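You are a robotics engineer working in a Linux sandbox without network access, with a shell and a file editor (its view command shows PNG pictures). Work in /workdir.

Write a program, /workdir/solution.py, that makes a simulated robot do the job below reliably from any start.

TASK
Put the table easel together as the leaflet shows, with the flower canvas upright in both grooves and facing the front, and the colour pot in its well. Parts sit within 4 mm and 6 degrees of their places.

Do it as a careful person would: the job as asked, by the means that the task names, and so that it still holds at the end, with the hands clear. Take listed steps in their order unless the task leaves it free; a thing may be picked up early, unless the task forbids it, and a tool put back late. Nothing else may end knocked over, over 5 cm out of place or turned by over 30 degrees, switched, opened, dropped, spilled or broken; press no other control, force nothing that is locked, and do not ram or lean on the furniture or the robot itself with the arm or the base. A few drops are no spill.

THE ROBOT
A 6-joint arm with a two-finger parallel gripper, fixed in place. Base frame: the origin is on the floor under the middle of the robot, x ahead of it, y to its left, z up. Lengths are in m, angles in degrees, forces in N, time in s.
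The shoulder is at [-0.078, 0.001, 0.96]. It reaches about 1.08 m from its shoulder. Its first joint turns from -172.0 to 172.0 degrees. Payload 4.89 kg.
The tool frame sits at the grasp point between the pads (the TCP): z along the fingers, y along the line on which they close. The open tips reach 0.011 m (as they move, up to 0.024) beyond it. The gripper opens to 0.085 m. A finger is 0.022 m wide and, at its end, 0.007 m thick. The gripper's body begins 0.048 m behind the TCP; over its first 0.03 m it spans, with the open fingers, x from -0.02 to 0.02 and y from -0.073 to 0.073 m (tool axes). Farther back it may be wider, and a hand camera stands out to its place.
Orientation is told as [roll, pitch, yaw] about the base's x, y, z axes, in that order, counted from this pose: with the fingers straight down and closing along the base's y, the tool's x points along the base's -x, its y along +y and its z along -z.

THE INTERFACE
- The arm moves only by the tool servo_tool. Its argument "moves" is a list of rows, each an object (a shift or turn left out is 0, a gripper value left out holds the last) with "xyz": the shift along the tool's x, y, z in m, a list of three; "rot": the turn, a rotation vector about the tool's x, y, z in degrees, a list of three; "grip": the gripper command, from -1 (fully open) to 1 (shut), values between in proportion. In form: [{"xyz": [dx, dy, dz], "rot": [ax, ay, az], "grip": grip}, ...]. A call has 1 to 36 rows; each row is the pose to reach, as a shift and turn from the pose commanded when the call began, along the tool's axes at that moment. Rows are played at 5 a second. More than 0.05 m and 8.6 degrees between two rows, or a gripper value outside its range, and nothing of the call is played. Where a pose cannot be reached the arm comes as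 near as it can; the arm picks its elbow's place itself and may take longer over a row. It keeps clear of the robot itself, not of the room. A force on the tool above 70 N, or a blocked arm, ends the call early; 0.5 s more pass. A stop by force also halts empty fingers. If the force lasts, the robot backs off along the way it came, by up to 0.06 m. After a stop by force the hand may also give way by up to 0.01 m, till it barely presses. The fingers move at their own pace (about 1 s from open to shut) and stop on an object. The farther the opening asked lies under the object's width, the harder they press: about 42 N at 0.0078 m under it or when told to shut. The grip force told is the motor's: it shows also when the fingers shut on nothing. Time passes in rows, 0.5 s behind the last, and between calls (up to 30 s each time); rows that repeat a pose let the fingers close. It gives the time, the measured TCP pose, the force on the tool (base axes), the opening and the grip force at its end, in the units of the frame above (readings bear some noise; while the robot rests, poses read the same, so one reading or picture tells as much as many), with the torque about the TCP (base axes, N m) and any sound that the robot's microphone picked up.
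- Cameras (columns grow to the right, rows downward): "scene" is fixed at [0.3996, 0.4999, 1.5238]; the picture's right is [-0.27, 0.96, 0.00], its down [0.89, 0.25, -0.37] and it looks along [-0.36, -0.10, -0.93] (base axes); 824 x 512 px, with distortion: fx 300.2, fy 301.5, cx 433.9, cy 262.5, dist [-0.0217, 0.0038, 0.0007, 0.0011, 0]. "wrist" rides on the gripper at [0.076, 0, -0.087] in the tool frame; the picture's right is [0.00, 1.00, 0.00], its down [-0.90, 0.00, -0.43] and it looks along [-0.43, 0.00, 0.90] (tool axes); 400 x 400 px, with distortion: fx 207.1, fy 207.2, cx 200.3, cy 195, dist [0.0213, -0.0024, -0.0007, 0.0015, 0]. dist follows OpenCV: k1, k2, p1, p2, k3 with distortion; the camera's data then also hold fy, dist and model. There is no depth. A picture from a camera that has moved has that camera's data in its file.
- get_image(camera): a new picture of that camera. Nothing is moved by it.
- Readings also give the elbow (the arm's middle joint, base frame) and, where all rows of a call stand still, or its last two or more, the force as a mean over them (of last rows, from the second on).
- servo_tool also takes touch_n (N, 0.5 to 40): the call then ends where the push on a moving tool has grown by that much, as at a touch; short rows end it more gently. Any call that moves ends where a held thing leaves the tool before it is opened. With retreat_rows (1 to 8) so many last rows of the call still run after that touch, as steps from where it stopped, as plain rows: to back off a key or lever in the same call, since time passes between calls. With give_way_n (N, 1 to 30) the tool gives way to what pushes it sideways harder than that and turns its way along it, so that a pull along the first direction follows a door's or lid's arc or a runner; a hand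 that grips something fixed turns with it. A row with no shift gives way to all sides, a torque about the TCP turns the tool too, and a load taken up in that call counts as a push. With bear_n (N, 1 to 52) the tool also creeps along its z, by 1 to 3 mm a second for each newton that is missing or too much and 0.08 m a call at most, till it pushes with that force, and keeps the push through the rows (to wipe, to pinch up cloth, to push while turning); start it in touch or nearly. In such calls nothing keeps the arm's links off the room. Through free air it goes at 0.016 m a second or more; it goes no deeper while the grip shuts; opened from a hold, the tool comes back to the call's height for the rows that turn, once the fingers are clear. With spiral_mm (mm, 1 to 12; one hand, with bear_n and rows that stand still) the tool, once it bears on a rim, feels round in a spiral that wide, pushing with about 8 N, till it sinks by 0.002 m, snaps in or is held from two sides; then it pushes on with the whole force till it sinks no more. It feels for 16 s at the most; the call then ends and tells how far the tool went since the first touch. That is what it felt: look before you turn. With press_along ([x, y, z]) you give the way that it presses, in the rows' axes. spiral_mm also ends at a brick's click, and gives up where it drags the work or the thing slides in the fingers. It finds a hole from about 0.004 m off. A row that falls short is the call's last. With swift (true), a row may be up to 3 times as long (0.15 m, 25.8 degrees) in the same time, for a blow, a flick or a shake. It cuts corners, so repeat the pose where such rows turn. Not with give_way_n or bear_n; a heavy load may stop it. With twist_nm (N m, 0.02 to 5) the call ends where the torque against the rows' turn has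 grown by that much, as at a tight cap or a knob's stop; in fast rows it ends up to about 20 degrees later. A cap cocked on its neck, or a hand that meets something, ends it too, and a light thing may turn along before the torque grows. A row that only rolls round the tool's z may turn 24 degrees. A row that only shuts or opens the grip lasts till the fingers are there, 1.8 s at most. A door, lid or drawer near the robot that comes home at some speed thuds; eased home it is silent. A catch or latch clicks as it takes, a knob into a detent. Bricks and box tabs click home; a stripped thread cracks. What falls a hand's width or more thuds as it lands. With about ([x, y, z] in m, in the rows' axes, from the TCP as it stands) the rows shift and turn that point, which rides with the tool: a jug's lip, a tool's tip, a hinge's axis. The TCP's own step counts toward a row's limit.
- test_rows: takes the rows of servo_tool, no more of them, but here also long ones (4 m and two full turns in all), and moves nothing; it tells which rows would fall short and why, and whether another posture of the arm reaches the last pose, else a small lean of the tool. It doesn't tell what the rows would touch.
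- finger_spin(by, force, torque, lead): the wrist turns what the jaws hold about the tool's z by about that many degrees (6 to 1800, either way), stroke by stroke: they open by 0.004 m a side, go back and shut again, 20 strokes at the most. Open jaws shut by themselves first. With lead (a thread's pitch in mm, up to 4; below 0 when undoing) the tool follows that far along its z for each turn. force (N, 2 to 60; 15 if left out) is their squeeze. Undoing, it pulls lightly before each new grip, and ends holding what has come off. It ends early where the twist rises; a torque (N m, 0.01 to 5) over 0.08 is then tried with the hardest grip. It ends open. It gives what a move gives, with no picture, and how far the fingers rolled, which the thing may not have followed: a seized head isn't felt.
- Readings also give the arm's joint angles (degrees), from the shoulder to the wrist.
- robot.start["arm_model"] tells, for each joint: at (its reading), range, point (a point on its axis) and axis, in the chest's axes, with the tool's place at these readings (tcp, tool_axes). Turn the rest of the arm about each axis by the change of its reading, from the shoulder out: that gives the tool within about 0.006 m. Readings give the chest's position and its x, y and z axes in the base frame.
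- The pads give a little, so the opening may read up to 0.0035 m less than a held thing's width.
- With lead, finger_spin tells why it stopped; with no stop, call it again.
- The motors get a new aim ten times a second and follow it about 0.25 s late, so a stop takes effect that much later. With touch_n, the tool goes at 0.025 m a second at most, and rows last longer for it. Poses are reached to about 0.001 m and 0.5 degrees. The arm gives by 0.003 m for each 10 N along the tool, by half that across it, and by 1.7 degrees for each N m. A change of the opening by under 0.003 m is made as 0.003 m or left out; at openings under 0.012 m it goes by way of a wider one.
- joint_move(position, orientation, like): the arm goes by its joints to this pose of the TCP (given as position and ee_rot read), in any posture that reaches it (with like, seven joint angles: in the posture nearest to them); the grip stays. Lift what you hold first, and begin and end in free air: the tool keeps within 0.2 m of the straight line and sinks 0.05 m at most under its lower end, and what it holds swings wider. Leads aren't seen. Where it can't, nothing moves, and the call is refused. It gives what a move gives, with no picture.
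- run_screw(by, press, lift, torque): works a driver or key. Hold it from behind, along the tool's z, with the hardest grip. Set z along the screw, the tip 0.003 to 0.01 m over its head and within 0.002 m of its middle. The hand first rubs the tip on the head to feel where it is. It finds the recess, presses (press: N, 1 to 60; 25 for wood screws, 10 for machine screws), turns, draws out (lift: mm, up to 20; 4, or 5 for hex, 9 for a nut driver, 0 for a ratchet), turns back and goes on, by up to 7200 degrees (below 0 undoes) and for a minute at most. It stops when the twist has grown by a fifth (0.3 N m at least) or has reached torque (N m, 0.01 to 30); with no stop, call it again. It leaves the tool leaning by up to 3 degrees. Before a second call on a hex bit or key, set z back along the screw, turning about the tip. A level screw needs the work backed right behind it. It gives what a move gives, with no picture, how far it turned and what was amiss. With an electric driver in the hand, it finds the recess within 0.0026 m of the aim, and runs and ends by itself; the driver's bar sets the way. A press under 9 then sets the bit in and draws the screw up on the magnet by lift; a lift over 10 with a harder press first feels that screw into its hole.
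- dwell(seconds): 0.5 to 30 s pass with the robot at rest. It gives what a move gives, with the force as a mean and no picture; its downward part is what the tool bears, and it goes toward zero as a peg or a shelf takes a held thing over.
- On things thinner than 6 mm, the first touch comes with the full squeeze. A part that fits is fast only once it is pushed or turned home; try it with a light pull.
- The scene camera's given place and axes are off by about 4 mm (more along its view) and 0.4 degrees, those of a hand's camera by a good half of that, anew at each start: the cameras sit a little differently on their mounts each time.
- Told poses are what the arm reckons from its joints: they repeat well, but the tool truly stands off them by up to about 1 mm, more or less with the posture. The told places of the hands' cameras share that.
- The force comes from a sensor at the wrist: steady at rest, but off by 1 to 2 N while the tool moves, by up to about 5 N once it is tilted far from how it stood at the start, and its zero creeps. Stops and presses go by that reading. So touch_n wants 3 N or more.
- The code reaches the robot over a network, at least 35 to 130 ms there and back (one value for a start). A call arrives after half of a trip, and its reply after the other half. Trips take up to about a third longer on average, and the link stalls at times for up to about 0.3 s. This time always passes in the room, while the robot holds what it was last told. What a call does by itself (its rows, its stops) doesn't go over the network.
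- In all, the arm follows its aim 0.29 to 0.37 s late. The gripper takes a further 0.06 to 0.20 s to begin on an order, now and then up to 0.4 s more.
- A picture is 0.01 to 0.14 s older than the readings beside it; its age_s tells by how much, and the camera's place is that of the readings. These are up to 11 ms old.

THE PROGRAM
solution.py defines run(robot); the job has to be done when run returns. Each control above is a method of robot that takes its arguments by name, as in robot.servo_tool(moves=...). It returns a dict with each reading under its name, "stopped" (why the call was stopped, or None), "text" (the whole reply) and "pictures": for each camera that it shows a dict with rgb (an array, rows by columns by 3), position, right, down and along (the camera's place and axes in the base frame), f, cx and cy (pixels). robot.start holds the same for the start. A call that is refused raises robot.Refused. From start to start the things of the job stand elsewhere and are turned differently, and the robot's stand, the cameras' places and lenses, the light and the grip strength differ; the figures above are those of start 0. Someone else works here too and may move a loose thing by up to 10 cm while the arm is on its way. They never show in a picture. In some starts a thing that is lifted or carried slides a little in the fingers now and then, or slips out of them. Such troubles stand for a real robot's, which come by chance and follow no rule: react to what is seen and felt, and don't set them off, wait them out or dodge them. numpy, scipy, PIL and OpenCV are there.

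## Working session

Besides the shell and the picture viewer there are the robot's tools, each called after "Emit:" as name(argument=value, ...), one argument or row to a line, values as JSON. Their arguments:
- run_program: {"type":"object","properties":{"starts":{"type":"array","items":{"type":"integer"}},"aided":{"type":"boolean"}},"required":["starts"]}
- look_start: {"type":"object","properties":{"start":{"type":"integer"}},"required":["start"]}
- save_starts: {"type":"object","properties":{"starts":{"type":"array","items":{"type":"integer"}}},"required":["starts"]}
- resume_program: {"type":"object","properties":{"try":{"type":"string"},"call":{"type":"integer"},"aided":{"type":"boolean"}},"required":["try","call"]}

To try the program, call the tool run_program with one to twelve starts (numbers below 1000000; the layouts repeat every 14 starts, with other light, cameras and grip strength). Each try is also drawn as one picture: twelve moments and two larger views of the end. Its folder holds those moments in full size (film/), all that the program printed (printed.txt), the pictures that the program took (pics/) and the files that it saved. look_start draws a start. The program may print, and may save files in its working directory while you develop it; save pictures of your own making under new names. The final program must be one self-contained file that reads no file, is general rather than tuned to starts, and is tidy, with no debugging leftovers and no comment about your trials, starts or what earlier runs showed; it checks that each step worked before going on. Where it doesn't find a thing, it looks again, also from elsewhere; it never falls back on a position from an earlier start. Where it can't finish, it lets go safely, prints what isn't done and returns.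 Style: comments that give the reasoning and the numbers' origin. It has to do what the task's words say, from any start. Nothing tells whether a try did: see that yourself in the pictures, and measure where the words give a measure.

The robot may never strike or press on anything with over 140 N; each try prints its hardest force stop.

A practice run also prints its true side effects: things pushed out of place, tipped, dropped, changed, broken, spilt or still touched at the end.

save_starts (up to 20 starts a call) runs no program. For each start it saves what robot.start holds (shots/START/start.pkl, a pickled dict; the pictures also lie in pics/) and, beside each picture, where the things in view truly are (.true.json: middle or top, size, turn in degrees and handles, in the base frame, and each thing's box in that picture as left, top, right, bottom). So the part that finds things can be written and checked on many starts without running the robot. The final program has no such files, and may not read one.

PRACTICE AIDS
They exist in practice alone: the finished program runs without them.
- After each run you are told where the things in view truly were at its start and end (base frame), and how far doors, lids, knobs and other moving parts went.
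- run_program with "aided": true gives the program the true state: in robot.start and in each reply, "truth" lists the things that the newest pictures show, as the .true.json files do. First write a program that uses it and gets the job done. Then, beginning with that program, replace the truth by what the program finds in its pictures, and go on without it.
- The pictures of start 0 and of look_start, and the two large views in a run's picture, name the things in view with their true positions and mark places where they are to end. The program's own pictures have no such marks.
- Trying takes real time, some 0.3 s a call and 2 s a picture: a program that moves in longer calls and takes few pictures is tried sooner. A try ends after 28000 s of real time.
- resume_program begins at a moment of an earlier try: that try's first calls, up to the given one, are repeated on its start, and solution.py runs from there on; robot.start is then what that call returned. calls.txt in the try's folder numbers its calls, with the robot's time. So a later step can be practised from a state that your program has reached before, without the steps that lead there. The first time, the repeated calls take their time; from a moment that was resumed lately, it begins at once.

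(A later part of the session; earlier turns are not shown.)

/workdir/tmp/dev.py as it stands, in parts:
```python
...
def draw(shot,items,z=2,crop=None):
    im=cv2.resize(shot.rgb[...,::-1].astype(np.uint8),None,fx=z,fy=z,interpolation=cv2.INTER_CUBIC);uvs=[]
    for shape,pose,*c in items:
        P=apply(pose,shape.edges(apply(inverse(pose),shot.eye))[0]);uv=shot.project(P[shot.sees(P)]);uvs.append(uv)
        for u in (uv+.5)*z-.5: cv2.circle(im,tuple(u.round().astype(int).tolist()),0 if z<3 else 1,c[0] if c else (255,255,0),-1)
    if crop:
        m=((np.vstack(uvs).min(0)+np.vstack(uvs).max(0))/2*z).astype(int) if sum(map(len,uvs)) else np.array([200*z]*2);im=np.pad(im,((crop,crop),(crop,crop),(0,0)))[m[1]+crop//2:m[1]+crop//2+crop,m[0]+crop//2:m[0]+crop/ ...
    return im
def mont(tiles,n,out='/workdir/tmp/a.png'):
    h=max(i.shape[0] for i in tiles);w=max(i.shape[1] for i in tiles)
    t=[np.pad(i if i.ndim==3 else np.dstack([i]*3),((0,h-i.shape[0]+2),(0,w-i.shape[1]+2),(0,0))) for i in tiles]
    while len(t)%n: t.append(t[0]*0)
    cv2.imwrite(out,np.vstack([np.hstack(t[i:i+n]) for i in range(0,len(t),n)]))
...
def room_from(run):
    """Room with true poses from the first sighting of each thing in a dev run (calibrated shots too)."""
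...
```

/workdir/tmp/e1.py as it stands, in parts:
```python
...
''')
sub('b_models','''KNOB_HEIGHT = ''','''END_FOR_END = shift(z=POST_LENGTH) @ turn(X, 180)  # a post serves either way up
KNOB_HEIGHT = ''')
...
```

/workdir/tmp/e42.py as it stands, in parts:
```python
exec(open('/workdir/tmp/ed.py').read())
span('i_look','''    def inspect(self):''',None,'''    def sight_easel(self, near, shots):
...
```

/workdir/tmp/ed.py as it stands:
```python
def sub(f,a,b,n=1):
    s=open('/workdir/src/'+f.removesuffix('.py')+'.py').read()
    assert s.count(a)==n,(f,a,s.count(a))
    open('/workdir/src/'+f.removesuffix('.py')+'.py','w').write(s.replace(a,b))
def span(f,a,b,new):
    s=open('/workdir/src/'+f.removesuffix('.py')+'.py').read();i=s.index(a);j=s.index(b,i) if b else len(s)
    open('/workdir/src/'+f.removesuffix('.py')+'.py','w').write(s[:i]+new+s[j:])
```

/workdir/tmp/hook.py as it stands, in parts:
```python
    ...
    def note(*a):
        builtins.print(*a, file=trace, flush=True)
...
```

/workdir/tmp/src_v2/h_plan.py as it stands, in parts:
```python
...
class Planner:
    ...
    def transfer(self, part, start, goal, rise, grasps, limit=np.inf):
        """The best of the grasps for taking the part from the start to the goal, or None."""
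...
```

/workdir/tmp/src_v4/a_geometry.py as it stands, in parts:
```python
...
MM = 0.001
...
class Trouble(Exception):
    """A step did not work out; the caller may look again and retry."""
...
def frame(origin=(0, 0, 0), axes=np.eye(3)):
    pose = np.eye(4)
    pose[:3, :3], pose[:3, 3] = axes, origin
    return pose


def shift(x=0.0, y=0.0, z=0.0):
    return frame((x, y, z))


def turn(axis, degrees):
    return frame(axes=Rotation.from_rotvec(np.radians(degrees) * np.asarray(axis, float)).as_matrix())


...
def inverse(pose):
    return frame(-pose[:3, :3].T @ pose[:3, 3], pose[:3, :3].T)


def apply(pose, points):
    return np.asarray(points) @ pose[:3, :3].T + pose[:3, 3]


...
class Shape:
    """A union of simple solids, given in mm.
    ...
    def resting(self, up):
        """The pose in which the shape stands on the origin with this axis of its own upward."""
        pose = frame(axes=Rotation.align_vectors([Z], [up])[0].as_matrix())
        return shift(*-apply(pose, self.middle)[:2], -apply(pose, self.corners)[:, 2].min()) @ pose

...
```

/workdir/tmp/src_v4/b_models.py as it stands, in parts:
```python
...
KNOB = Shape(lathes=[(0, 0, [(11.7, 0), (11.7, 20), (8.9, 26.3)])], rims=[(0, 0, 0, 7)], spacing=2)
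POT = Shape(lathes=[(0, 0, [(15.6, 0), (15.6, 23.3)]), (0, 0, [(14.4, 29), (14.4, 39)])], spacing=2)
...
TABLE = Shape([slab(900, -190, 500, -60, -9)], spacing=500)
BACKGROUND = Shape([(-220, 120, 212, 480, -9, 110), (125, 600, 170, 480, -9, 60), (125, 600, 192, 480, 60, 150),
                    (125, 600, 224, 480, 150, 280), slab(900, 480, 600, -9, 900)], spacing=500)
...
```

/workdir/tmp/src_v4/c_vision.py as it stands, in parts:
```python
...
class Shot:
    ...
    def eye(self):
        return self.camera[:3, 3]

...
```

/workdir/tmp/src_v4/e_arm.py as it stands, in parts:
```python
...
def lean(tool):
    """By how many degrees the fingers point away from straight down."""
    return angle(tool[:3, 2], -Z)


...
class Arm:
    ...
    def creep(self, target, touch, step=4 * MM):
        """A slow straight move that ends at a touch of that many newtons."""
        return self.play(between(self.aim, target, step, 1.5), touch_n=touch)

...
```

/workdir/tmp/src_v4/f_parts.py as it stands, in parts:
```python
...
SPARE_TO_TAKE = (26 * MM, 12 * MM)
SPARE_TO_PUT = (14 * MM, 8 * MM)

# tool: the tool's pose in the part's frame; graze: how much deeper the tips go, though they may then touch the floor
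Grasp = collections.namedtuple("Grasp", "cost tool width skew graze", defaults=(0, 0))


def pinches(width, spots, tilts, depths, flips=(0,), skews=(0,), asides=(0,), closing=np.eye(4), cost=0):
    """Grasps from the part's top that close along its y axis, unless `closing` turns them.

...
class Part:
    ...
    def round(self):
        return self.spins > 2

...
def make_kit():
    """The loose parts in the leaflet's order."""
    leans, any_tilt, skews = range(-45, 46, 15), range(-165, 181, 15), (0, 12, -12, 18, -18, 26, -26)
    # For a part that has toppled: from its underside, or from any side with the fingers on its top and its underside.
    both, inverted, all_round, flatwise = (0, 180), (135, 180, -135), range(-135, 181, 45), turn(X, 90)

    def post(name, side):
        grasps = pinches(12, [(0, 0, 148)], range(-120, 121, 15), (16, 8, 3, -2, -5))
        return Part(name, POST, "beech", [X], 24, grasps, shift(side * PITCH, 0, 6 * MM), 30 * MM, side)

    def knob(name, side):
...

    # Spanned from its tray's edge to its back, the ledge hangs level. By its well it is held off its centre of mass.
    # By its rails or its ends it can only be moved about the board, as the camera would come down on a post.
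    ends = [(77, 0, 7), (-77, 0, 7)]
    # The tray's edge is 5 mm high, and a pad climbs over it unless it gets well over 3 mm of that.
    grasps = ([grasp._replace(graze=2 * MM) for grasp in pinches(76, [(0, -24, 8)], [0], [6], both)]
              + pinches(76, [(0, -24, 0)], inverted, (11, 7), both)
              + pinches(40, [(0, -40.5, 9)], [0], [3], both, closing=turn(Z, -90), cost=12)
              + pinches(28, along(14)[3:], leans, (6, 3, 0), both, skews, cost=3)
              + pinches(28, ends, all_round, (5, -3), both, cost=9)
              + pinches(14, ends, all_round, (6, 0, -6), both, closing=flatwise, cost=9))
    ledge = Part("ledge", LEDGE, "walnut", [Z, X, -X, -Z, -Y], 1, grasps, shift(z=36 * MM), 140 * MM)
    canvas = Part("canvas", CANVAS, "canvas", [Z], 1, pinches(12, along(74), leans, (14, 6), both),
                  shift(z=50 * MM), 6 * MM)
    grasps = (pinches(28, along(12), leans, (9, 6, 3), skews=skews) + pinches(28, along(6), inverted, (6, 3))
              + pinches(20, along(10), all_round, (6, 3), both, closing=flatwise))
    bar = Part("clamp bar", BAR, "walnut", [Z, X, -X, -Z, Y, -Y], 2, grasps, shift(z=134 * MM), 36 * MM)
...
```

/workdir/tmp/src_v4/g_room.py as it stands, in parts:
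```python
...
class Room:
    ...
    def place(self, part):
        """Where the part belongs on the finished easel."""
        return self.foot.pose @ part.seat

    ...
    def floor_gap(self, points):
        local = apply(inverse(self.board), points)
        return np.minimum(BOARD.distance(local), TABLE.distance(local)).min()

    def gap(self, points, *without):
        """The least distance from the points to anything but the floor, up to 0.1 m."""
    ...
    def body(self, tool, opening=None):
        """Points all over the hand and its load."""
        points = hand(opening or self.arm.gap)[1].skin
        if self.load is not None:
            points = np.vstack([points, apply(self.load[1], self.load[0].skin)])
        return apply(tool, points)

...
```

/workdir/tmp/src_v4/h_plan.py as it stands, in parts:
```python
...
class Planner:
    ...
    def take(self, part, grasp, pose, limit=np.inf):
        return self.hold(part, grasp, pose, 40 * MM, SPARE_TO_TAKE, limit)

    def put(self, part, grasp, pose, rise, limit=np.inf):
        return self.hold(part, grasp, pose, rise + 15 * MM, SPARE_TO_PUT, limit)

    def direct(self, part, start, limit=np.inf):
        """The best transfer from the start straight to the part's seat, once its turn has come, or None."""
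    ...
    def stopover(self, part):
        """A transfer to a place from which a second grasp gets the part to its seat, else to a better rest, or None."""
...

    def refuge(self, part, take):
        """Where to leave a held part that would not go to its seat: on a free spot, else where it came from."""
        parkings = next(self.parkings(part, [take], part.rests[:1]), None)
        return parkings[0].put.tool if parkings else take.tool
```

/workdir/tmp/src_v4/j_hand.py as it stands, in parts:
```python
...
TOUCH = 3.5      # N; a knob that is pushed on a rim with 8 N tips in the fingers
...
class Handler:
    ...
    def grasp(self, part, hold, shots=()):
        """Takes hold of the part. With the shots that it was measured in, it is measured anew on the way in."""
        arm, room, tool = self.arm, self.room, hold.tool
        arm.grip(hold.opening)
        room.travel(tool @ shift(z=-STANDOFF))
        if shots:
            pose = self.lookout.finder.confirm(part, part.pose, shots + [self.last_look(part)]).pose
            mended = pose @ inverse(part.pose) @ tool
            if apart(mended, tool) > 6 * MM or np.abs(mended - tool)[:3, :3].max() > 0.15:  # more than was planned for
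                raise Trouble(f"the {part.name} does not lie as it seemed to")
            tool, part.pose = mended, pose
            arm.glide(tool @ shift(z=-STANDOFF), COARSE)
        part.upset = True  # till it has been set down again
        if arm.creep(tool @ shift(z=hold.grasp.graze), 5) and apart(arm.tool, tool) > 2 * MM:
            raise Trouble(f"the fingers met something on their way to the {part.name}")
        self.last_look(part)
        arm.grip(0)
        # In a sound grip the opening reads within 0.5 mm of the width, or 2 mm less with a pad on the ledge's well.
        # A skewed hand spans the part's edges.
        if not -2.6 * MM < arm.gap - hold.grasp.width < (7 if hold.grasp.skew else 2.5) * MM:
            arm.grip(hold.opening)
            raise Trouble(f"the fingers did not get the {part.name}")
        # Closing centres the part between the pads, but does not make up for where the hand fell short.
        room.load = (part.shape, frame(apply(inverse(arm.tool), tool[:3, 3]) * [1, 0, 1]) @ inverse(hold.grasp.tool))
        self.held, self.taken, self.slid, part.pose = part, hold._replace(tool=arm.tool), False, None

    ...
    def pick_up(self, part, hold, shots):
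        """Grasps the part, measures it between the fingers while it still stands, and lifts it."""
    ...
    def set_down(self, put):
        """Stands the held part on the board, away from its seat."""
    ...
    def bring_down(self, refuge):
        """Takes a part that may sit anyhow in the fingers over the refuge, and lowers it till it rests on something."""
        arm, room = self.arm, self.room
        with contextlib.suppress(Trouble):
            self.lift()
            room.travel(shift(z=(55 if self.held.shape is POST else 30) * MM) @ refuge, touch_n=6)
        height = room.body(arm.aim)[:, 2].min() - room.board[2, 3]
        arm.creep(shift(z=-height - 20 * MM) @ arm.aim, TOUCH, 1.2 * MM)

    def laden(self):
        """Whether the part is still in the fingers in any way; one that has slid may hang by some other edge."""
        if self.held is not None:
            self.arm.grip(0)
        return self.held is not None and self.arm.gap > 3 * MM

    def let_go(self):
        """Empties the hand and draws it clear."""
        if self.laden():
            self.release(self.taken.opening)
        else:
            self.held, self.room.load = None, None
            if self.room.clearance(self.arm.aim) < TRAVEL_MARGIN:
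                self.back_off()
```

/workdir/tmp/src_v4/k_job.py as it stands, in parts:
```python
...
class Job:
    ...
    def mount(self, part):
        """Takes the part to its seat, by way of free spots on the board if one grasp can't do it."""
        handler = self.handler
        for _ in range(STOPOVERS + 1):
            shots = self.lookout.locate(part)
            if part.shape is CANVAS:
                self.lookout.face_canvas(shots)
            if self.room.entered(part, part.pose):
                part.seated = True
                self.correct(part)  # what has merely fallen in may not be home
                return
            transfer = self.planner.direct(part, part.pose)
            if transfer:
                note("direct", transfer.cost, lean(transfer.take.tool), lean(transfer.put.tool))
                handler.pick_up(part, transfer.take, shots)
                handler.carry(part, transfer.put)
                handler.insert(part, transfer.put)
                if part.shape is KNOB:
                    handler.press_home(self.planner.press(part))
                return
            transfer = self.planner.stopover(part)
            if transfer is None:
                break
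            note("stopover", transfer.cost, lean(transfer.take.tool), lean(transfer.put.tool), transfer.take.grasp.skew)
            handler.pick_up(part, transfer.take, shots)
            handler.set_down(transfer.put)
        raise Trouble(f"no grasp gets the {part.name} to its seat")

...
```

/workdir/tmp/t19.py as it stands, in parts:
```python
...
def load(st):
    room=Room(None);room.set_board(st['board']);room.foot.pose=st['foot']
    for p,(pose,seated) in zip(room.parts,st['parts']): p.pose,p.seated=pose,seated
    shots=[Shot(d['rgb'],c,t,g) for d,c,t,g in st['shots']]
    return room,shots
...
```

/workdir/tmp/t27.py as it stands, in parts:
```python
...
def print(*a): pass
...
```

```bash
cd /workdir && cat src/a_geometry.py | sed -n 1,215p; cat tmp/t9.py
```

```text
import collections
import contextlib
import dataclasses
import functools
import itertools

import cv2
import numpy as np
from scipy import ndimage
from scipy.spatial.transform import Rotation

MM = 0.001
X, Y, Z = np.eye(3)


class Trouble(Exception):
    """A step did not work out; the caller may look again and retry."""


# ----------------------------------------------------------------------------
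# Rigid frames, as 4 x 4 matrices
# ----------------------------------------------------------------------------

def frame(origin=(0, 0, 0), axes=np.eye(3)):
    pose = np.eye(4)
    pose[:3, :3], pose[:3, 3] = axes, origin
    return pose


def shift(x=0.0, y=0.0, z=0.0):
    return frame((x, y, z))


def turn(axis, degrees):
    return frame(axes=Rotation.from_rotvec(np.radians(degrees) * np.asarray(axis, float)).as_matrix())


def twist(six):
    """A shift (m) and a rotation vector (rad) as a frame."""
    return frame(six[:3], Rotation.from_rotvec(six[3:]).as_matrix())


def untwist(pose):
    return np.r_[pose[:3, 3], Rotation.from_matrix(pose[:3, :3]).as_rotvec()]


def inverse(pose):
    return frame(-pose[:3, :3].T @ pose[:3, 3], pose[:3, :3].T)


def apply(pose, points):
    return np.asarray(points) @ pose[:3, :3].T + pose[:3, 3]


def unit(vectors):
    return vectors / np.maximum(np.linalg.norm(vectors, axis=-1, keepdims=True), 1e-12)


def heading(pose):
    """The direction of the frame's x axis seen from above, in degrees."""
    return np.degrees(np.arctan2(pose[1, 0], pose[0, 0]))


def angle(a, b):
    return np.degrees(np.arccos(np.clip(unit(a) @ unit(b), -1, 1)))


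def apart(a, b):
    return np.linalg.norm(a[:3, 3] - b[:3, 3])


def line(a, b, step):
    """Evenly spaced frames from just after a up to b."""
    count, change = max(1, int(np.ceil(apart(a, b) / step))), untwist(inverse(a) @ b)
    return [a @ twist(change * k / count) for k in range(1, count + 1)]


def upended(pose, direction):
    """The frame swung the short way, about its origin, till its z points along direction."""
    swing = Rotation.align_vectors([direction], [pose[:3, 2]])[0]
    return frame(pose[:3, 3], swing.as_matrix() @ pose[:3, :3])


# ----------------------------------------------------------------------------
# Solid models, which serve both to find things in pictures and to keep clear of them
# ----------------------------------------------------------------------------

class Shape:
    """A union of simple solids, given in mm.

    boxes:  (x0, x1, y0, y1, z0, z1)
    lathes: (x, y, outline), convex bodies turned about z; outline lists (radius, z) upward
    rims:   (x, y, z, radius), the mouths of holes
    """

    def __init__(self, boxes=(), lathes=(), rims=(), spacing=3.0):
        self.boxes = np.array(boxes, float).reshape(-1, 3, 2) * MM
        self.lathes = [(np.array([x, y, 0.0]) * MM, np.array(outline, float) * MM) for x, y, outline in lathes]
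        self.rims = np.array(rims, float).reshape(-1, 4) * MM
        self.spacing = spacing * MM
        self.sharp = self._sharp_edges()
        self.hulls = [np.array(list(itertools.product(*box))) for box in self.boxes]
        self.hulls += [np.vstack([self._ring(centre + z * Z, r, 16)[0] for r, z in outline])
                       for centre, outline in self.lathes]
        self.corners = np.vstack(self.hulls)
        self.middle = (self.corners.min(0) + self.corners.max(0)) / 2
        self.radius = np.linalg.norm(self.corners - self.middle, axis=1).max()

    def skin(self):
        """Points all over the surface, 7 mm apart at most."""
        def marks(low, high):
            return np.linspace(low, high, int(np.ceil((high - low) / (7 * MM))) + 1)

        found = []
        for box in self.boxes:
            grid = np.stack(np.meshgrid(*(marks(*span) for span in box)), -1).reshape(-1, 3)
            found.append(grid[np.isclose(grid[:, :, None], box).any((1, 2))])
        for centre, outline in self.lathes:
            radius = outline[:, 0].max()
            found += [self._ring(centre + z * Z, radius, max(12, int(radius / MM)))[0]
                      for z in marks(outline[0, 1], outline[-1, 1])]
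        points = np.vstack(found)
        return points[self.distance(points) > -0.1 * MM]

    def core(self):
        """Points well inside the shape: wherever they are seen from, the picture has the shape's colour."""
        points = np.random.default_rng(0).uniform(self.corners.min(0), self.corners.max(0), (4000, 3))
        return points[self.distance(points) < -2 * MM][:200]

    def resting(self, up):
        """The pose in which the shape stands on the origin with this axis of its own upward."""
        pose = frame(axes=Rotation.align_vectors([Z], [up])[0].as_matrix())
        return shift(*-apply(pose, self.middle)[:2], -apply(pose, self.corners)[:, 2].min()) @ pose

    def _ring(self, centre, radius, count=None):
        count = count or max(24, int(2 * np.pi * radius / self.spacing))
        phi = np.arange(count) * 2 * np.pi / count
        outward = np.c_[np.cos(phi), np.sin(phi), 0 * phi]
        return centre + radius * outward, np.cross(Z, outward)

    def _sharp_edges(self):
        """Points and tangents along the rims and along those box edges that are no flat seams."""
        found = [np.zeros((2, 0, 3))] + [self._ring(rim[:3], rim[3]) for rim in self.rims]
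        for box, k in itertools.product(self.boxes, range(3)):
            i, j = (k + 1) % 3, (k + 2) % 3
            count = max(1, round((box[k, 1] - box[k, 0]) / self.spacing))
            for a, b in itertools.product(box[i], box[j]):
                points = np.zeros((count, 3))
                points[:, i], points[:, j] = a, b
                points[:, k] = box[k, 0] + (np.arange(count) + 0.5) / count * (box[k, 1] - box[k, 0])
                # At a true edge one or three of the four quadrants round it are solid.
                solid = sum(self.distance(points + 0.1 * MM * (u * np.eye(3)[i] + v * np.eye(3)[j])) < 0
                            for u in (-1, 1) for v in (-1, 1))
                points = points[solid % 2 == 1]
                found.append((points, np.tile(np.eye(3)[k], (len(points), 1))))
        return [np.vstack(column) for column in zip(*found)]

    def _turned_edges(self, centre, outline, eye):
        """Where a lathe turns away from the eye, and its sharp circles that face the eye."""
        profile = np.vstack([[0, outline[0, 1]], outline, [0, outline[-1, 1]]])
        normals = unit(np.diff(profile, axis=0) @ [[0, -1], [1, 0]])
        eye = eye - centre
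        for k, (r, z) in enumerate(outline):
            points, tangents = self._ring(z * Z, r)
            radial = np.cross(tangents, Z) @ eye - r
            below, above = (n[0] * radial + n[1] * (eye[2] - z) > 0 for n in normals[k:k + 2])
            keep = below | above if normals[k] @ normals[k + 1] < 0.6 else below ^ above
            yield centre + points[keep], tangents[keep]
        for (r0, z0), (r1, z1), n in zip(outline, outline[1:], normals[1:]):
            cosine = (r0 - n[1] * (eye[2] - z0) / max(n[0], 1e-6)) / max(np.hypot(*eye[:2]), 1e-6)
            if abs(cosine) < 1:
                for phi in np.arctan2(eye[1], eye[0]) + np.arccos(cosine) * np.array([-1, 1]):
                    outward = np.array([np.cos(phi), np.sin(phi), 0])
                    start, run = r0 * outward + z0 * Z, (r1 - r0) * outward + (z1 - z0) * Z
                    count = max(1, round(np.linalg.norm(run) / self.spacing))
                    yield (centre + start + np.outer((np.arange(count) + 0.5) / count, run),
                           np.tile(unit(run), (count, 1)))

    def edges(self, eye):
        """Points and tangents of the edges that show from the eye (all in the shape's frame)."""
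        points, tangents = self.sharp
        facing = self.distance(points + 0.5 * MM * unit(eye - points)) > -0.01 * MM
        found = [(points[facing], tangents[facing])]
        for centre, outline in self.lathes:
            found += self._turned_edges(centre, outline, eye)
        points, tangents = (np.vstack(column) for column in zip(*found))
        seen = ~self.hides(points, eye, boxes_only=True)
        return points[seen], tangents[seen]

    def hides(self, points, eye, margin=-0.05 * MM, boxes_only=False):
        """Which of the points lie behind this shape, grown by the margin, as seen from the eye."""
        def blocks(box, points):
            rays = eye - points + 1e-12
            a, b = (box[:, 0] - margin - points) / rays, (box[:, 1] + margin - points) / rays
            enter, leave = np.minimum(a, b).max(1), np.maximum(a, b).min(1)
            return (enter < leave) & (leave > 0) & (enter < 1)

        hidden = blocks(np.c_[self.corners.min(0), self.corners.max(0)], points)
        hulls, doubtful = self.hulls[:len(self.boxes) if boxes_only else None], points[hidden]
        hidden[hidden] = np.any([blocks(np.c_[hull.min(0), hull.max(0)], doubtful) for hull in hulls], axis=0)
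        return hidden

    def distance(self, points):
        """From each point to the shape, negative inside; lathes count as their enclosing cylinders."""
        nearest = np.full(points.shape[:-1], np.inf)
        gaps = [np.maximum(box[:, 0] - points, points - box[:, 1]) for box in self.boxes]
        for centre, outline in self.lathes:
            radial = np.linalg.norm((points - centre)[..., :2], axis=-1) - outline[:, 0].max()
            axial = np.maximum(outline[0, 1] - points[..., 2], points[..., 2] - outline[-1, 1])
            gaps.append(np.stack([radial, axial], -1))
        for gap in gaps:
            nearest = np.minimum(nearest, np.linalg.norm(np.maximum(gap, 0), axis=-1) + np.minimum(gap.max(-1), 0))
        return nearest
exec(open('tmp/dev.py').read())
np.set_printoptions(precision=1)
D=data()
for run,(S,T,B) in D.items():
    room=Room(Arm(Replay(run)));room.board=B;foot=B@FOOT_ON_BOARD;room.set_board(B);room.foot.pose=foot
    TT=list(T);pl=Planner(room)
    for p in room.parts:
        t=[t for t in TT if t['name'].split()[-1]==p.name.split()[-1]][0];TT.remove(t);p.pose=true_pose(t)[1]
        if t['tilt']>60:
            sg=1 if (p.pose[:3,2]@(t['centre']-B[:3,3]))>0 else -1
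            p.pose=frame(t['centre'])@turn(Z,heading(frame(axes=np.c_[sg*p.pose[:3,2],Y,Z]))+180)@frame(axes=KNOB.resting(X)[:3,:3])@frame(-KNOB.middle)
        elif t['tilt']>5: p.pose=fit(p.shape,frame(t['centre'])@turn(Z,t['yaw'])@frame(-p.shape.middle),S[:3]+S[9:],spread((3,3,3),(6,6,3)))[0]
    line=run[4:]
    def d(tr): return 'c%.1f l%d/%d o%d'%(tr.cost,lean(tr.take.tool),lean(tr.put.tool),(tr.take.opening-tr.take.grasp.width)*1000)+(' skew%d'%tr.take.grasp.skew if tr.take.grasp.skew else '')
    for p in room.parts:
        t0=time.time();tr=pl.direct(p,p.pose)
        line+=' | '+p.name[-4:]+' '
        if not tr:
            so=pl.stopover(p)
            if so: p.pose=so.put.tool@inverse(so.put.grasp.tool);line+='VIA%s %s '%(np.round(apply(inverse(B)@p.pose,p.shape.middle)[:2]*1000),d(so));tr=pl.direct(p,p.pose)
        line+=(d(tr) if tr else 'NONE')+(' %.0fs'%(time.time()-t0) if time.time()-t0>1.5 else '')
        p.pose=room.place(p);p.seated=True
    print(line)
```

```bash
cd /workdir && python3 - <<'E'
import pickle,numpy as np,glob
for r in ['011_start15','011_start16','011_start17','011_start18','011_start47','011_start20','011_start21','011_start22','011_start23','011_start24','011_start25','011_start26','010_start0']:
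    L=pickle.load(open(f'runs/{r}/log.pkl','rb'));T={}
    for l in L:
        for t in l[2].get('truth',[]) or []:
            T[(t['name'],tuple(t.get('centre',t.get('top',[0]))))]=t
    b=[t for t in T.values() if 'board' in t['name']][0];B=np.array(b['centre'])
    print(r,int(r.split('start')[1])%14,[(t['name'][-4:],((np.array(t['centre'])-B)[:2]*1000).round().astype(int).tolist(),round(t.get('tilt',0)),round(t.get('yaw',0))) for t in T.values() if any(k in t['name'] for k in ('knob','pot'))])
print([{k:v for k,v in t.items()} for t in T.values() if 'tub' in t['name']]);print({t['name'] for t in T.values()})
E
```

```text
011_start15 1 [('knob', [-373, -72], 0, 95), ('knob', [-182, 179], 0, 66), (' pot', [0, -90], 0, 0)]
011_start16 2 [('knob', [-293, 143], 0, 147), ('knob', [-156, 173], 90, 174), (' pot', [-20, -105], 0, -77)]
011_start17 3 [('knob', [-312, 122], 0, -151), ('knob', [-191, 15], 0, 119), (' pot', [20, -89], 0, 171)]
011_start18 4 [('knob', [-386, 112], 0, 74), ('knob', [-218, -16], 0, 151), (' pot', [0, -90], 0, 0)]
011_start47 5 [('knob', [-377, 140], 0, 132), ('knob', [-150, 12], 0, 2), (' pot', [0, -90], 0, 0)]
011_start20 6 [('knob', [-351, -18], 89, 100), ('knob', [-195, -20], 0, -169), (' pot', [0, -90], 0, 0)]
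011_start21 7 [('knob', [-324, -81], 0, -36), ('knob', [-201, 53], 0, -15), (' pot', [4, -108], 0, 16)]
011_start22 8 [('knob', [-363, 74], 0, 11), ('knob', [-77, 177], 90, -178), (' pot', [-18, -83], 0, 36)]
011_start23 9 [('knob', [-328, -16], 0, -18), ('knob', [-108, 171], 90, 7), (' pot', [0, -90], 0, 0)]
011_start24 10 [('knob', [-379, 57], 0, -108), ('knob', [-198, -12], 0, -155), (' pot', [-13, -84], 0, -77)]
011_start25 11 [('knob', [-282, 136], 0, 171), ('knob', [-227, 45], 0, -80), (' pot', [10, -88], 0, 74)]
011_start26 12 [('knob', [-282, 53], 0, 92), ('knob', [4, 181], 0, 75), (' pot', [0, -90], 0, 0)]
010_start0 0 [('knob', [-314, -25], 0, 74), ('knob', [-207, 57], 0, -180), (' pot', [0, -90], 0, 0)]
[{'name': 'washing tub', 'centre': [0.495, 0.932, 0.782], 'size': [0.33, 0.26, 0.085], 'yaw': 0.0, 'tilt': 0, 'foot_top_z': [0.74, 0.825]}]
{'clamp bar', 'easel work board', 'easel post', 'post knob', 'painting shirt', 'easel ledge', 'easel foot', 'sealed colour pot', 'flower canvas', 'easel leaflet', 'washing tub'}
```

```bash
cd /workdir && cat > tmp/t43.py <<'E'
exec(open('tmp/dev.py').read())
tiles=[]
for run,pics in (('028_start247',(101,102)),('028_start113',(86,87,88)),('028_start230',(89,))):
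    arm,room,S=room_from(run)
    rim=Shape([(-215,115,215,475,75,76)],spacing=6);base=Shape([(-215+20,115-20,215+20,475-20,-9,-8)],spacing=6)
    for n in pics:
        tiles.append(draw(S[n-1],[(rim,room.board),(base,room.board,(255,0,255))],z=1.6 and 2)[:560,:])
mont(tiles,2)
E
python3 tmp/t43.py; python3 - <<'E'
import pickle,numpy as np,glob
for r in ['011_start15','011_start16','011_start17','011_start18','011_start47','011_start20','011_start21','011_start22','011_start23','011_start24','011_start25','011_start26','010_start0']:
    L=pickle.load(open(f'/workdir/runs/{r}/log.pkl','rb'));T={}
    for l in L:
        for t in l[2].get('truth',[]) or []:
            T[t['name']]=t
    B=np.array(T['easel work board']['centre'])
    print(r,[(n[-5:],((np.array(T[n]['centre'])-B)[:2]*1000).round().astype(int).tolist(),T[n]['size'],T[n]['yaw'],T[n]['foot_top_z']) for n in ('washing tub','painting shirt','easel leaflet') if n in T])
E
```

```text
Traceback (most recent call last):
  File "<stdin>", line 8, in <module>
KeyError: 'size'
```

```bash
cd /workdir && python3 - <<'E'
import pickle,numpy as np,glob
for r in ['011_start15','011_start16','011_start17','011_start18','011_start47','011_start20','011_start21','011_start22','011_start23','011_start24','011_start25','011_start26','010_start0']:
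    L=pickle.load(open(f'/workdir/runs/{r}/log.pkl','rb'));T={}
    for l in L:
        for t in l[2].get('truth',[]) or []:
            if 'size' in t: T[t['name']]=t
    B=np.array(T['easel work board']['centre'])
    print(r,[(n[-5:],((np.array(T[n]['centre'])-B)[:2]*1000).round().astype(int).tolist(),T[n].get('size'),T[n].get('yaw'),T[n].get('foot_top_z')) for n in ('washing tub','painting shirt','easel leaflet') if n in T])
E
```

```text
011_start15 [('g tub', [-50, 345], [0.33, 0.26, 0.085], 0.0, [0.74, 0.825]), ('aflet', [346, 364], [0.42, 0.193, 0.265], 0.0, [0.74, 1.005])]
011_start16 [('g tub', [-50, 345], [0.33, 0.26, 0.085], 0.0, [0.74, 0.825]), ('aflet', [360, 362], [0.42, 0.193, 0.265], -5.0, [0.74, 1.005])]
011_start17 [('g tub', [-50, 345], [0.33, 0.26, 0.085], 0.0, [0.74, 0.825]), ('aflet', [354, 309], [0.42, 0.193, 0.265], -8.0, [0.74, 1.005])]
011_start18 [('g tub', [-50, 345], [0.33, 0.26, 0.085], 0.0, [0.74, 0.825]), ('aflet', [356, 318], [0.42, 0.193, 0.265], 6.0, [0.74, 1.005])]
011_start47 [('g tub', [-50, 345], [0.33, 0.26, 0.085], 0.0, [0.74, 0.825]), ('aflet', [343, 287], [0.42, 0.193, 0.265], 1.0, [0.74, 1.005])]
011_start20 [('g tub', [-50, 345], [0.33, 0.26, 0.085], 0.0, [0.74, 0.825]), ('aflet', [358, 281], [0.42, 0.193, 0.265], -3.0, [0.74, 1.005])]
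011_start21 [('g tub', [-50, 345], [0.33, 0.26, 0.085], 0.0, [0.74, 0.825]), ('aflet', [364, 319], [0.42, 0.193, 0.265], -2.0, [0.74, 1.005])]
011_start22 [('g tub', [-50, 345], [0.33, 0.26, 0.085], 0.0, [0.74, 0.825]), ('aflet', [347, 308], [0.42, 0.193, 0.265], 1.0, [0.74, 1.005])]
011_start23 [('g tub', [-50, 345], [0.33, 0.26, 0.085], 0.0, [0.74, 0.825]), ('aflet', [348, 304], [0.42, 0.193, 0.265], -4.0, [0.74, 1.005])]
011_start24 [('g tub', [-50, 345], [0.33, 0.26, 0.085], 0.0, [0.74, 0.825]), ('aflet', [365, 311], [0.42, 0.193, 0.265], 5.0, [0.74, 1.005])]
011_start25 [('g tub', [-50, 345], [0.33, 0.26, 0.085], 0.0, [0.74, 0.825]), ('aflet', [365, 384], [0.42, 0.193, 0.265], -1.0, [0.74, 1.005])]
011_start26 [('g tub', [-50, 345], [0.33, 0.26, 0.085], 0.0, [0.74, 0.825]), ('aflet', [370, 295], [0.42, 0.193, 0.265], 0.0, [0.74, 1.005])]
010_start0 [('g tub', [-50, 345], [0.33, 0.26, 0.085], 0.0, [0.74, 0.825]), ('aflet', [347, 348], [0.42, 0.193, 0.265], 3.0, [0.74, 1.005])]
```

View /workdir/tmp/a.png

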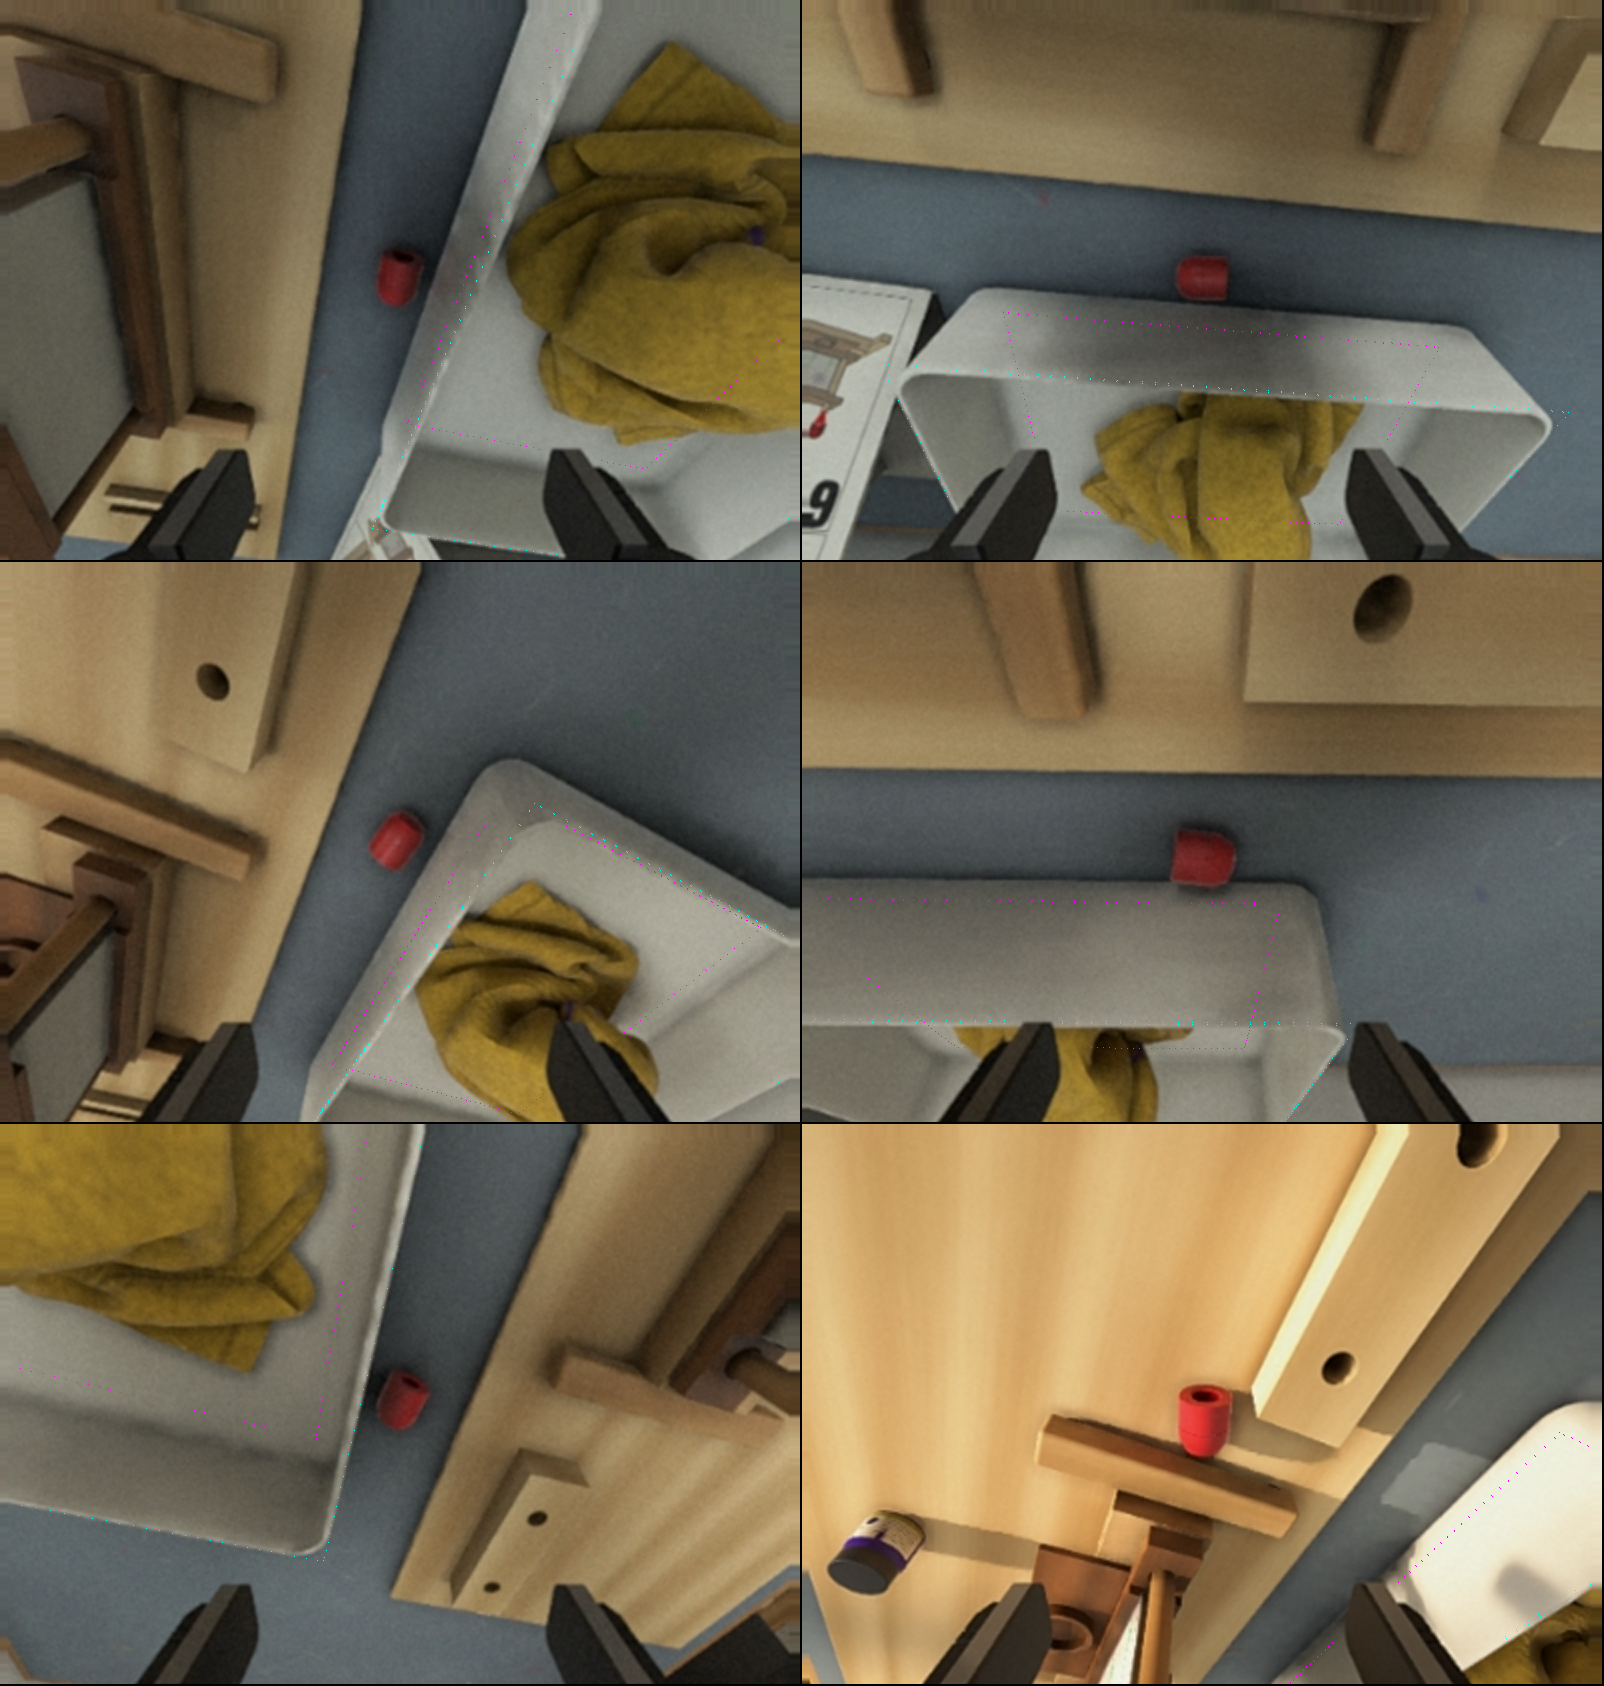

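```bash
cd /workdir && cat tmp/ed.py && python3 - <<'E'
exec(open('/workdir/tmp/ed.py').read())
sub('b_models','(-220, 120, 212, 480, -9, 110)','(-217, 117, 213, 480, -9, 80)')
sub('f_parts','''SPARE_TO_PUT = (14 * MM, 8 * MM)

# tool: the tool's pose in the part's frame; graze: how much deeper the tips go, though they may then touch the floor
Grasp = collections.namedtuple("Grasp", "cost tool width skew graze", defaults=(0, 0))
''','''SPARE_TO_PUT = (14 * MM, 8 * MM)
SPARE_IN_CORNER = (12 * MM, 6 * MM)
LEANS = range(-45, 46, 15)

# tool: the tool's pose in the part's frame; graze: how much deeper the tips go, though they may then touch the floor;
# rough: the pads meet the part at any angle, and may turn it as they shut
Grasp = collections.namedtuple("Grasp", "cost tool width skew graze rough", defaults=(0, 0, False))
''')
sub('f_parts','''    leans, any_tilt, skews = range(-45, 46, 15), range(-165, 181, 15), (0, 12, -12, 18, -18, 26, -26)''','''    any_tilt, skews = range(-165, 181, 15), (0, 12, -12, 18, -18, 26, -26)''')
s=open('/workdir/src/f_parts.py').read()
s=s.replace(', leans, ',', LEANS, ');open('/workdir/src/f_parts.py','w').write(s)
sub('h_plan','''    def refuge(self, part, take):
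        """Where to leave a held part that would not go to its seat: on a free spot, else where it came from."""
        parkings = next(self.parkings(part, [take], part.rests[:1]), None)
''','''    def snatch(self, part):
        """Any hold at all on a knob or the pot, for getting it out of a corner where no grasp fits, or None."""
        level = inverse(part.pose) @ frame(apply(part.pose, part.shape.middle))
        grasps = [grasp._replace(rough=True) for closing in (level @ turn(Z, yaw) for yaw in range(0, 360, 15))
                  for grasp in pinches(np.ptp(part.shape.skin @ closing[:3, 1]) / MM, [(0, 0, 0)], LEANS, (8, 4, 1),
                                       skews=(0, 12, -12), asides=(0, 5, -5), closing=closing)]
        best, limit = None, np.inf
        for grasp in sorted(grasps, key=lambda grasp: grasp.cost):
            hold = self.hold(part, grasp, part.pose, 40 * MM, SPARE_IN_CORNER, limit - grasp.cost, [np.eye(4)])
            if hold:
                best, limit = hold, grasp.cost + hold.cost
        return best

    def refuge(self, part, take):
        """Where to leave a held part that is not to go to its seat: on a free spot, else where it came from."""
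        parkings = next(self.parkings(part, [take], part.rests), None)
''')
E
grep -n "leans" src/*.py
cat > tmp/t44.py <<'E'
# coverage of snatch with the easel built
exec(open('tmp/dev.py').read())
import multiprocessing as mp
run=sys.argv[1];which=sys.argv[2]
arm,room,S=room_from(run);pl=Planner(room)
part=[p for p in room.parts if p.name==which][0]
for p in room.parts[:room.parts.index(part)]: p.pose=room.place(p);p.seated=True
def one(a):
    x,y,yaw=a
    z=0 if abs(x)<330 and abs(y)<150 else -9
    part.pose=room.board@shift(x*MM,y*MM,z*MM)@turn(Z,yaw or 0)@part.shape.resting(X if yaw is not None else Z);part.upset=True
    sk=apply(part.pose,part.shape.skin)
    if room.gap(sk,part)<0 or room.floor_gap(sk)<-1*MM: return ' '
    # any hold: stop at the first
    level = inverse(part.pose) @ frame(apply(part.pose, part.shape.middle))
    grasps = [grasp for closing in (level @ turn(Z, yaw) for yaw in range(0, 360, 15))
                  for grasp in pinches(np.ptp(part.shape.skin @ closing[:3, 1]) / MM, [(0, 0, 0)], LEANS, (8, 4, 1),
                                       skews=(0, 12, -12), asides=(0, 5, -5), closing=closing)]
    for g in sorted(grasps,key=lambda g:g.cost+lean(part.pose@g.tool)/20):
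        if pl.hold(part,g,part.pose,40*MM,SPARE_IN_CORNER[1:],symmetries=[np.eye(4)]): return '.'
    return '#'
xs=eval(sys.argv[3]);ys=eval(sys.argv[4])
with mp.Pool(2) as P:
    for y in ys:
        r=P.map(one,[(x,y,yaw) for x in xs for yaw in (0,45,90,None)],1)
        print('%4d '%y+'|'.join(''.join(r[i:i+4]) for i in range(0,len(r),4)),flush=True)
print('     '+'|'.join('%4d'%x for x in xs))
E
time python3 tmp/t44.py 028_start247 "left knob" "[-160,-145,-130,-80,-40,0,80,130,200]" "[200,185,165,135,115,95,75,50,12,-5,-25,-45]"
```

```text
def sub(f,a,b,n=1):
    s=open('/workdir/src/'+f.removesuffix('.py')+'.py').read()
    assert s.count(a)==n,(f,a,s.count(a))
    open('/workdir/src/'+f.removesuffix('.py')+'.py','w').write(s.replace(a,b))
def span(f,a,b,new):
    s=open('/workdir/src/'+f.removesuffix('.py')+'.py').read();i=s.index(a);j=s.index(b,i) if b else len(s)
    open('/workdir/src/'+f.removesuffix('.py')+'.py','w').write(s[:i]+new+s[j:])
src/f_parts.py:22:    A skewed hand leans across the closing line too: it reaches farther, but holds the part by its edges.
src/f_parts.py:78:        """Which of its rests the part is in at this pose; one past the last if it leans."""
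src/h_plan.py:91:        """A hold on a knob that sits on its post, with the fingers closing the way that it leans, or None."""
 200 .  .|.  .|.  .|.  .|.  .|.  .|#  #|    |    
 185 ....|....|....|....|....|....|###.|    |    
 165 . ..|. ..|. ..|. ..|. ..|. ..|. ..|    |    
 135 ....|....|....|....|....|....|....|.#..|....
 115     |....|. ..|. ..|....|....|# ##|# ##|....
  95     |. ..|. ..|# ##|# #.|# #.|# ##|# ##|....
  75     |. ..|. ..|    |    |    |    |. #.|....
  50 ....|....|. ..|    |    |    |    |. ..|....
  12 ....|....|. ..|# ##|# ##|# ##|# ##|. ..|....
  -5 ....|....|. ..|. ..|####|####|. ..|. ..|....
 -25 ....|....|....|....|....|....|....|....|....
 -45 ....|....|....|....|....|....|....|....|....
     -160|-145|-130| -80| -40|   0|  80| 130| 200
real	4m56.396s
user	9m13.879s
sys	0m0.732s
```

```bash
cd /workdir && python3 - <<'E'
exec(open('/workdir/tmp/ed.py').read())
sub('j_hand','''        if not -2.6 * MM < arm.gap - hold.grasp.width < (7 if hold.grasp.skew else 2.5) * MM:
''','''        sound = -2.6 * MM < arm.gap - hold.grasp.width < (7 if hold.grasp.skew else 2.5) * MM
        if not (arm.gap > hold.grasp.width / 2 if hold.grasp.rough else sound):
''')
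sub('j_hand','''        height = room.body(arm.aim)[:, 2].min() - room.board[2, 3]
        arm.creep(shift(z=-height - 20 * MM) @ arm.aim, TOUCH, 1.2 * MM)
''','''        if self.laden():
            height = room.body(arm.aim)[:, 2].min() - room.board[2, 3]
            arm.creep(shift(z=-height - 20 * MM) @ arm.aim, TOUCH, 1.2 * MM)
''')
span('k_job','''            transfer = self.planner.stopover(part)''','''        raise Trouble(f"no grasp gets''','''            if transfer := self.planner.stopover(part):
                note("stopover", transfer.cost, lean(transfer.take.tool), lean(transfer.put.tool), transfer.take.grasp.skew)
                handler.pick_up(part, transfer.take, shots)
                handler.set_down(transfer.put)
            elif part.shape in (KNOB, POT) and (hold := self.planner.snatch(part)):
                note("snatch", hold.cost, lean(hold.tool), hold.grasp.width, hold.opening, hold.grasp.skew)
                handler.grasp(part, hold)
                handler.bring_down(self.planner.refuge(part, hold))
                handler.let_go()
            else:
                break
''')
sub('k_job','''            transfer = self.planner.direct(part, part.pose)
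            if transfer:
''','''            if transfer := self.planner.direct(part, part.pose):
''')
E
sed -n 1,60p src/k_job.py; cat tmp/hook.py | head -80; cat build.py; python3 build.py dev
```

```text
# ----------------------------------------------------------------------------
# The job
# ----------------------------------------------------------------------------

MOUNTINGS = 6    # attempts at each part
STOPOVERS = 4    # in one attempt; a part that lies upside down takes two
CORRECTIONS = 2  # for each part that sits off its place
GOOD_FIT = 0.65  # of the task's tolerance; the rest is kept for what the measuring may be off by


class Job:
    def __init__(self, robot):
        self.arm = Arm(robot)
        self.room = Room(self.arm)
        self.lookout = Lookout(self.arm, self.room)
        self.planner = Planner(self.room)
        self.handler = Handler(self.arm, self.room, self.lookout)

    def mount(self, part):
        """Takes the part to its seat, by way of free spots on the board if one grasp can't do it."""
        handler = self.handler
        for _ in range(STOPOVERS + 1):
            shots = self.lookout.locate(part)
            if part.shape is CANVAS:
                self.lookout.face_canvas(shots)
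            if self.room.entered(part, part.pose):
                part.seated = True
                self.correct(part)  # what has merely fallen in may not be home
                return
            if transfer := self.planner.direct(part, part.pose):
                note("direct", transfer.cost, lean(transfer.take.tool), lean(transfer.put.tool))
                handler.pick_up(part, transfer.take, shots)
                handler.carry(part, transfer.put)
                handler.insert(part, transfer.put)
                if part.shape is KNOB:
                    handler.press_home(self.planner.press(part))
                return
            if transfer := self.planner.stopover(part):
                note("stopover", transfer.cost, lean(transfer.take.tool), lean(transfer.put.tool), transfer.take.grasp.skew)
                handler.pick_up(part, transfer.take, shots)
                handler.set_down(transfer.put)
            elif part.shape in (KNOB, POT) and (hold := self.planner.snatch(part)):
                note("snatch", hold.cost, lean(hold.tool), hold.grasp.width, hold.opening, hold.grasp.skew)
                handler.grasp(part, hold)
                handler.bring_down(self.planner.refuge(part, hold))
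                handler.let_go()
            else:
                break
        raise Trouble(f"no grasp gets the {part.name} to its seat")

    def correct(self, part):
        if part.shape is KNOB and part.pose[2, 3] - self.room.place(part)[2, 3] > 2 * MM:
            hold = self.planner.squaring(part)  # pressing would only jam a knob that sits cocked
            if hold:
                self.handler.square_up(hold)
            self.handler.press_home(self.planner.press(part))
            return
        hold = self.planner.regrip(part)


_plain_run = run
def run(robot):
    import pickle, time, builtins
    global print
    log = [("start", {}, robot.start)]
    trace = open("trace.txt", "w")
    def note(*a):
        builtins.print(*a, file=trace, flush=True)
    def loud(*a):
        note("!!", *a); builtins.print(*a)
    print = loud
    globals()["note"] = note
    class Spy:
        start, Refused = robot.start, robot.Refused
        def __getattr__(self, name):
            def call(**k):
                r = getattr(robot, name)(**k)
                log.append((name, k, r))
                if name != "get_image":
                    m = k.get("moves", [{}])
                    note("   #%d %s t=%.1f n=%d %s p=%s r=%s F=%s gap=%s %s" % (len(log) - 1, name[:5], r["clock"], len(m), {a: b for a, b in k.items() if a != "moves"} or ("grip" if "grip" in m[0] else ""), r["position"], r["ee_rot"], r["wrist_force"], r["finger_gap"], (r["stopped"] or "")[:70]), " ".join(l[:150] for l in r["text"].split("\n") if "sound" in l or "heard" in l or "out of reach" in l))
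                else:
                    note("   #%d picture %d" % (len(log) - 1, sum(l[0] == "get_image" for l in log)))
                    globals()["TRUTH"] = r.get("truth")
                return r
            return call
    np.set_printoptions(precision=1, suppress=True, linewidth=200)
    try:
        _plain_run(Spy())
    finally:
        pickle.dump(log, open("log.pkl", "wb"))
        note("cpu", time.process_time())


TRUTH = None
def err(shape, pose):
    """Offset of an estimate from the nearest true thing of its kind, in mm."""
    name = {POST: "post", KNOB: "knob", LEDGE: "ledge", CANVAS: "canvas", BAR: "bar", POT: "pot", FOOT: "foot"}[shape]
    m = apply(pose, shape.middle)
    if shape is FOOT: m = apply(pose, [0, -0.0075, 0.018])
    c = [t for t in TRUTH or [] if t["name"].split()[-1] == name]
    s = "at %s tilt %.1f yaw %.1f" % (m * 1000, angle(pose[:3, 2], Z), heading(pose))
    if c:
        t = min(c, key=lambda t: np.linalg.norm(m - t["centre"]))
        s += " ERR %s true tilt %s yaw %s" % ((m - t["centre"]) * 1000, t["tilt"], t["yaw"])
    return s
import glob,sys,re
s=''.join(open(f).read() for f in sorted(glob.glob('/workdir/src/*.py')))
if 'dev' in sys.argv:
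    s+=open('/workdir/tmp/hook.py').read()
    for a in sys.argv[2:]: s+=open('/workdir/tmp/drops.py').read()+'DROPS = '+a+'\n'
else: s=re.sub(r'(?m)^ *note\(.*\n','',s)
compile(s,'solution.py','exec')
open('/workdir/solution.py','w').write(s); print(len(s.split('\n')),'lines')
2103 lines
```

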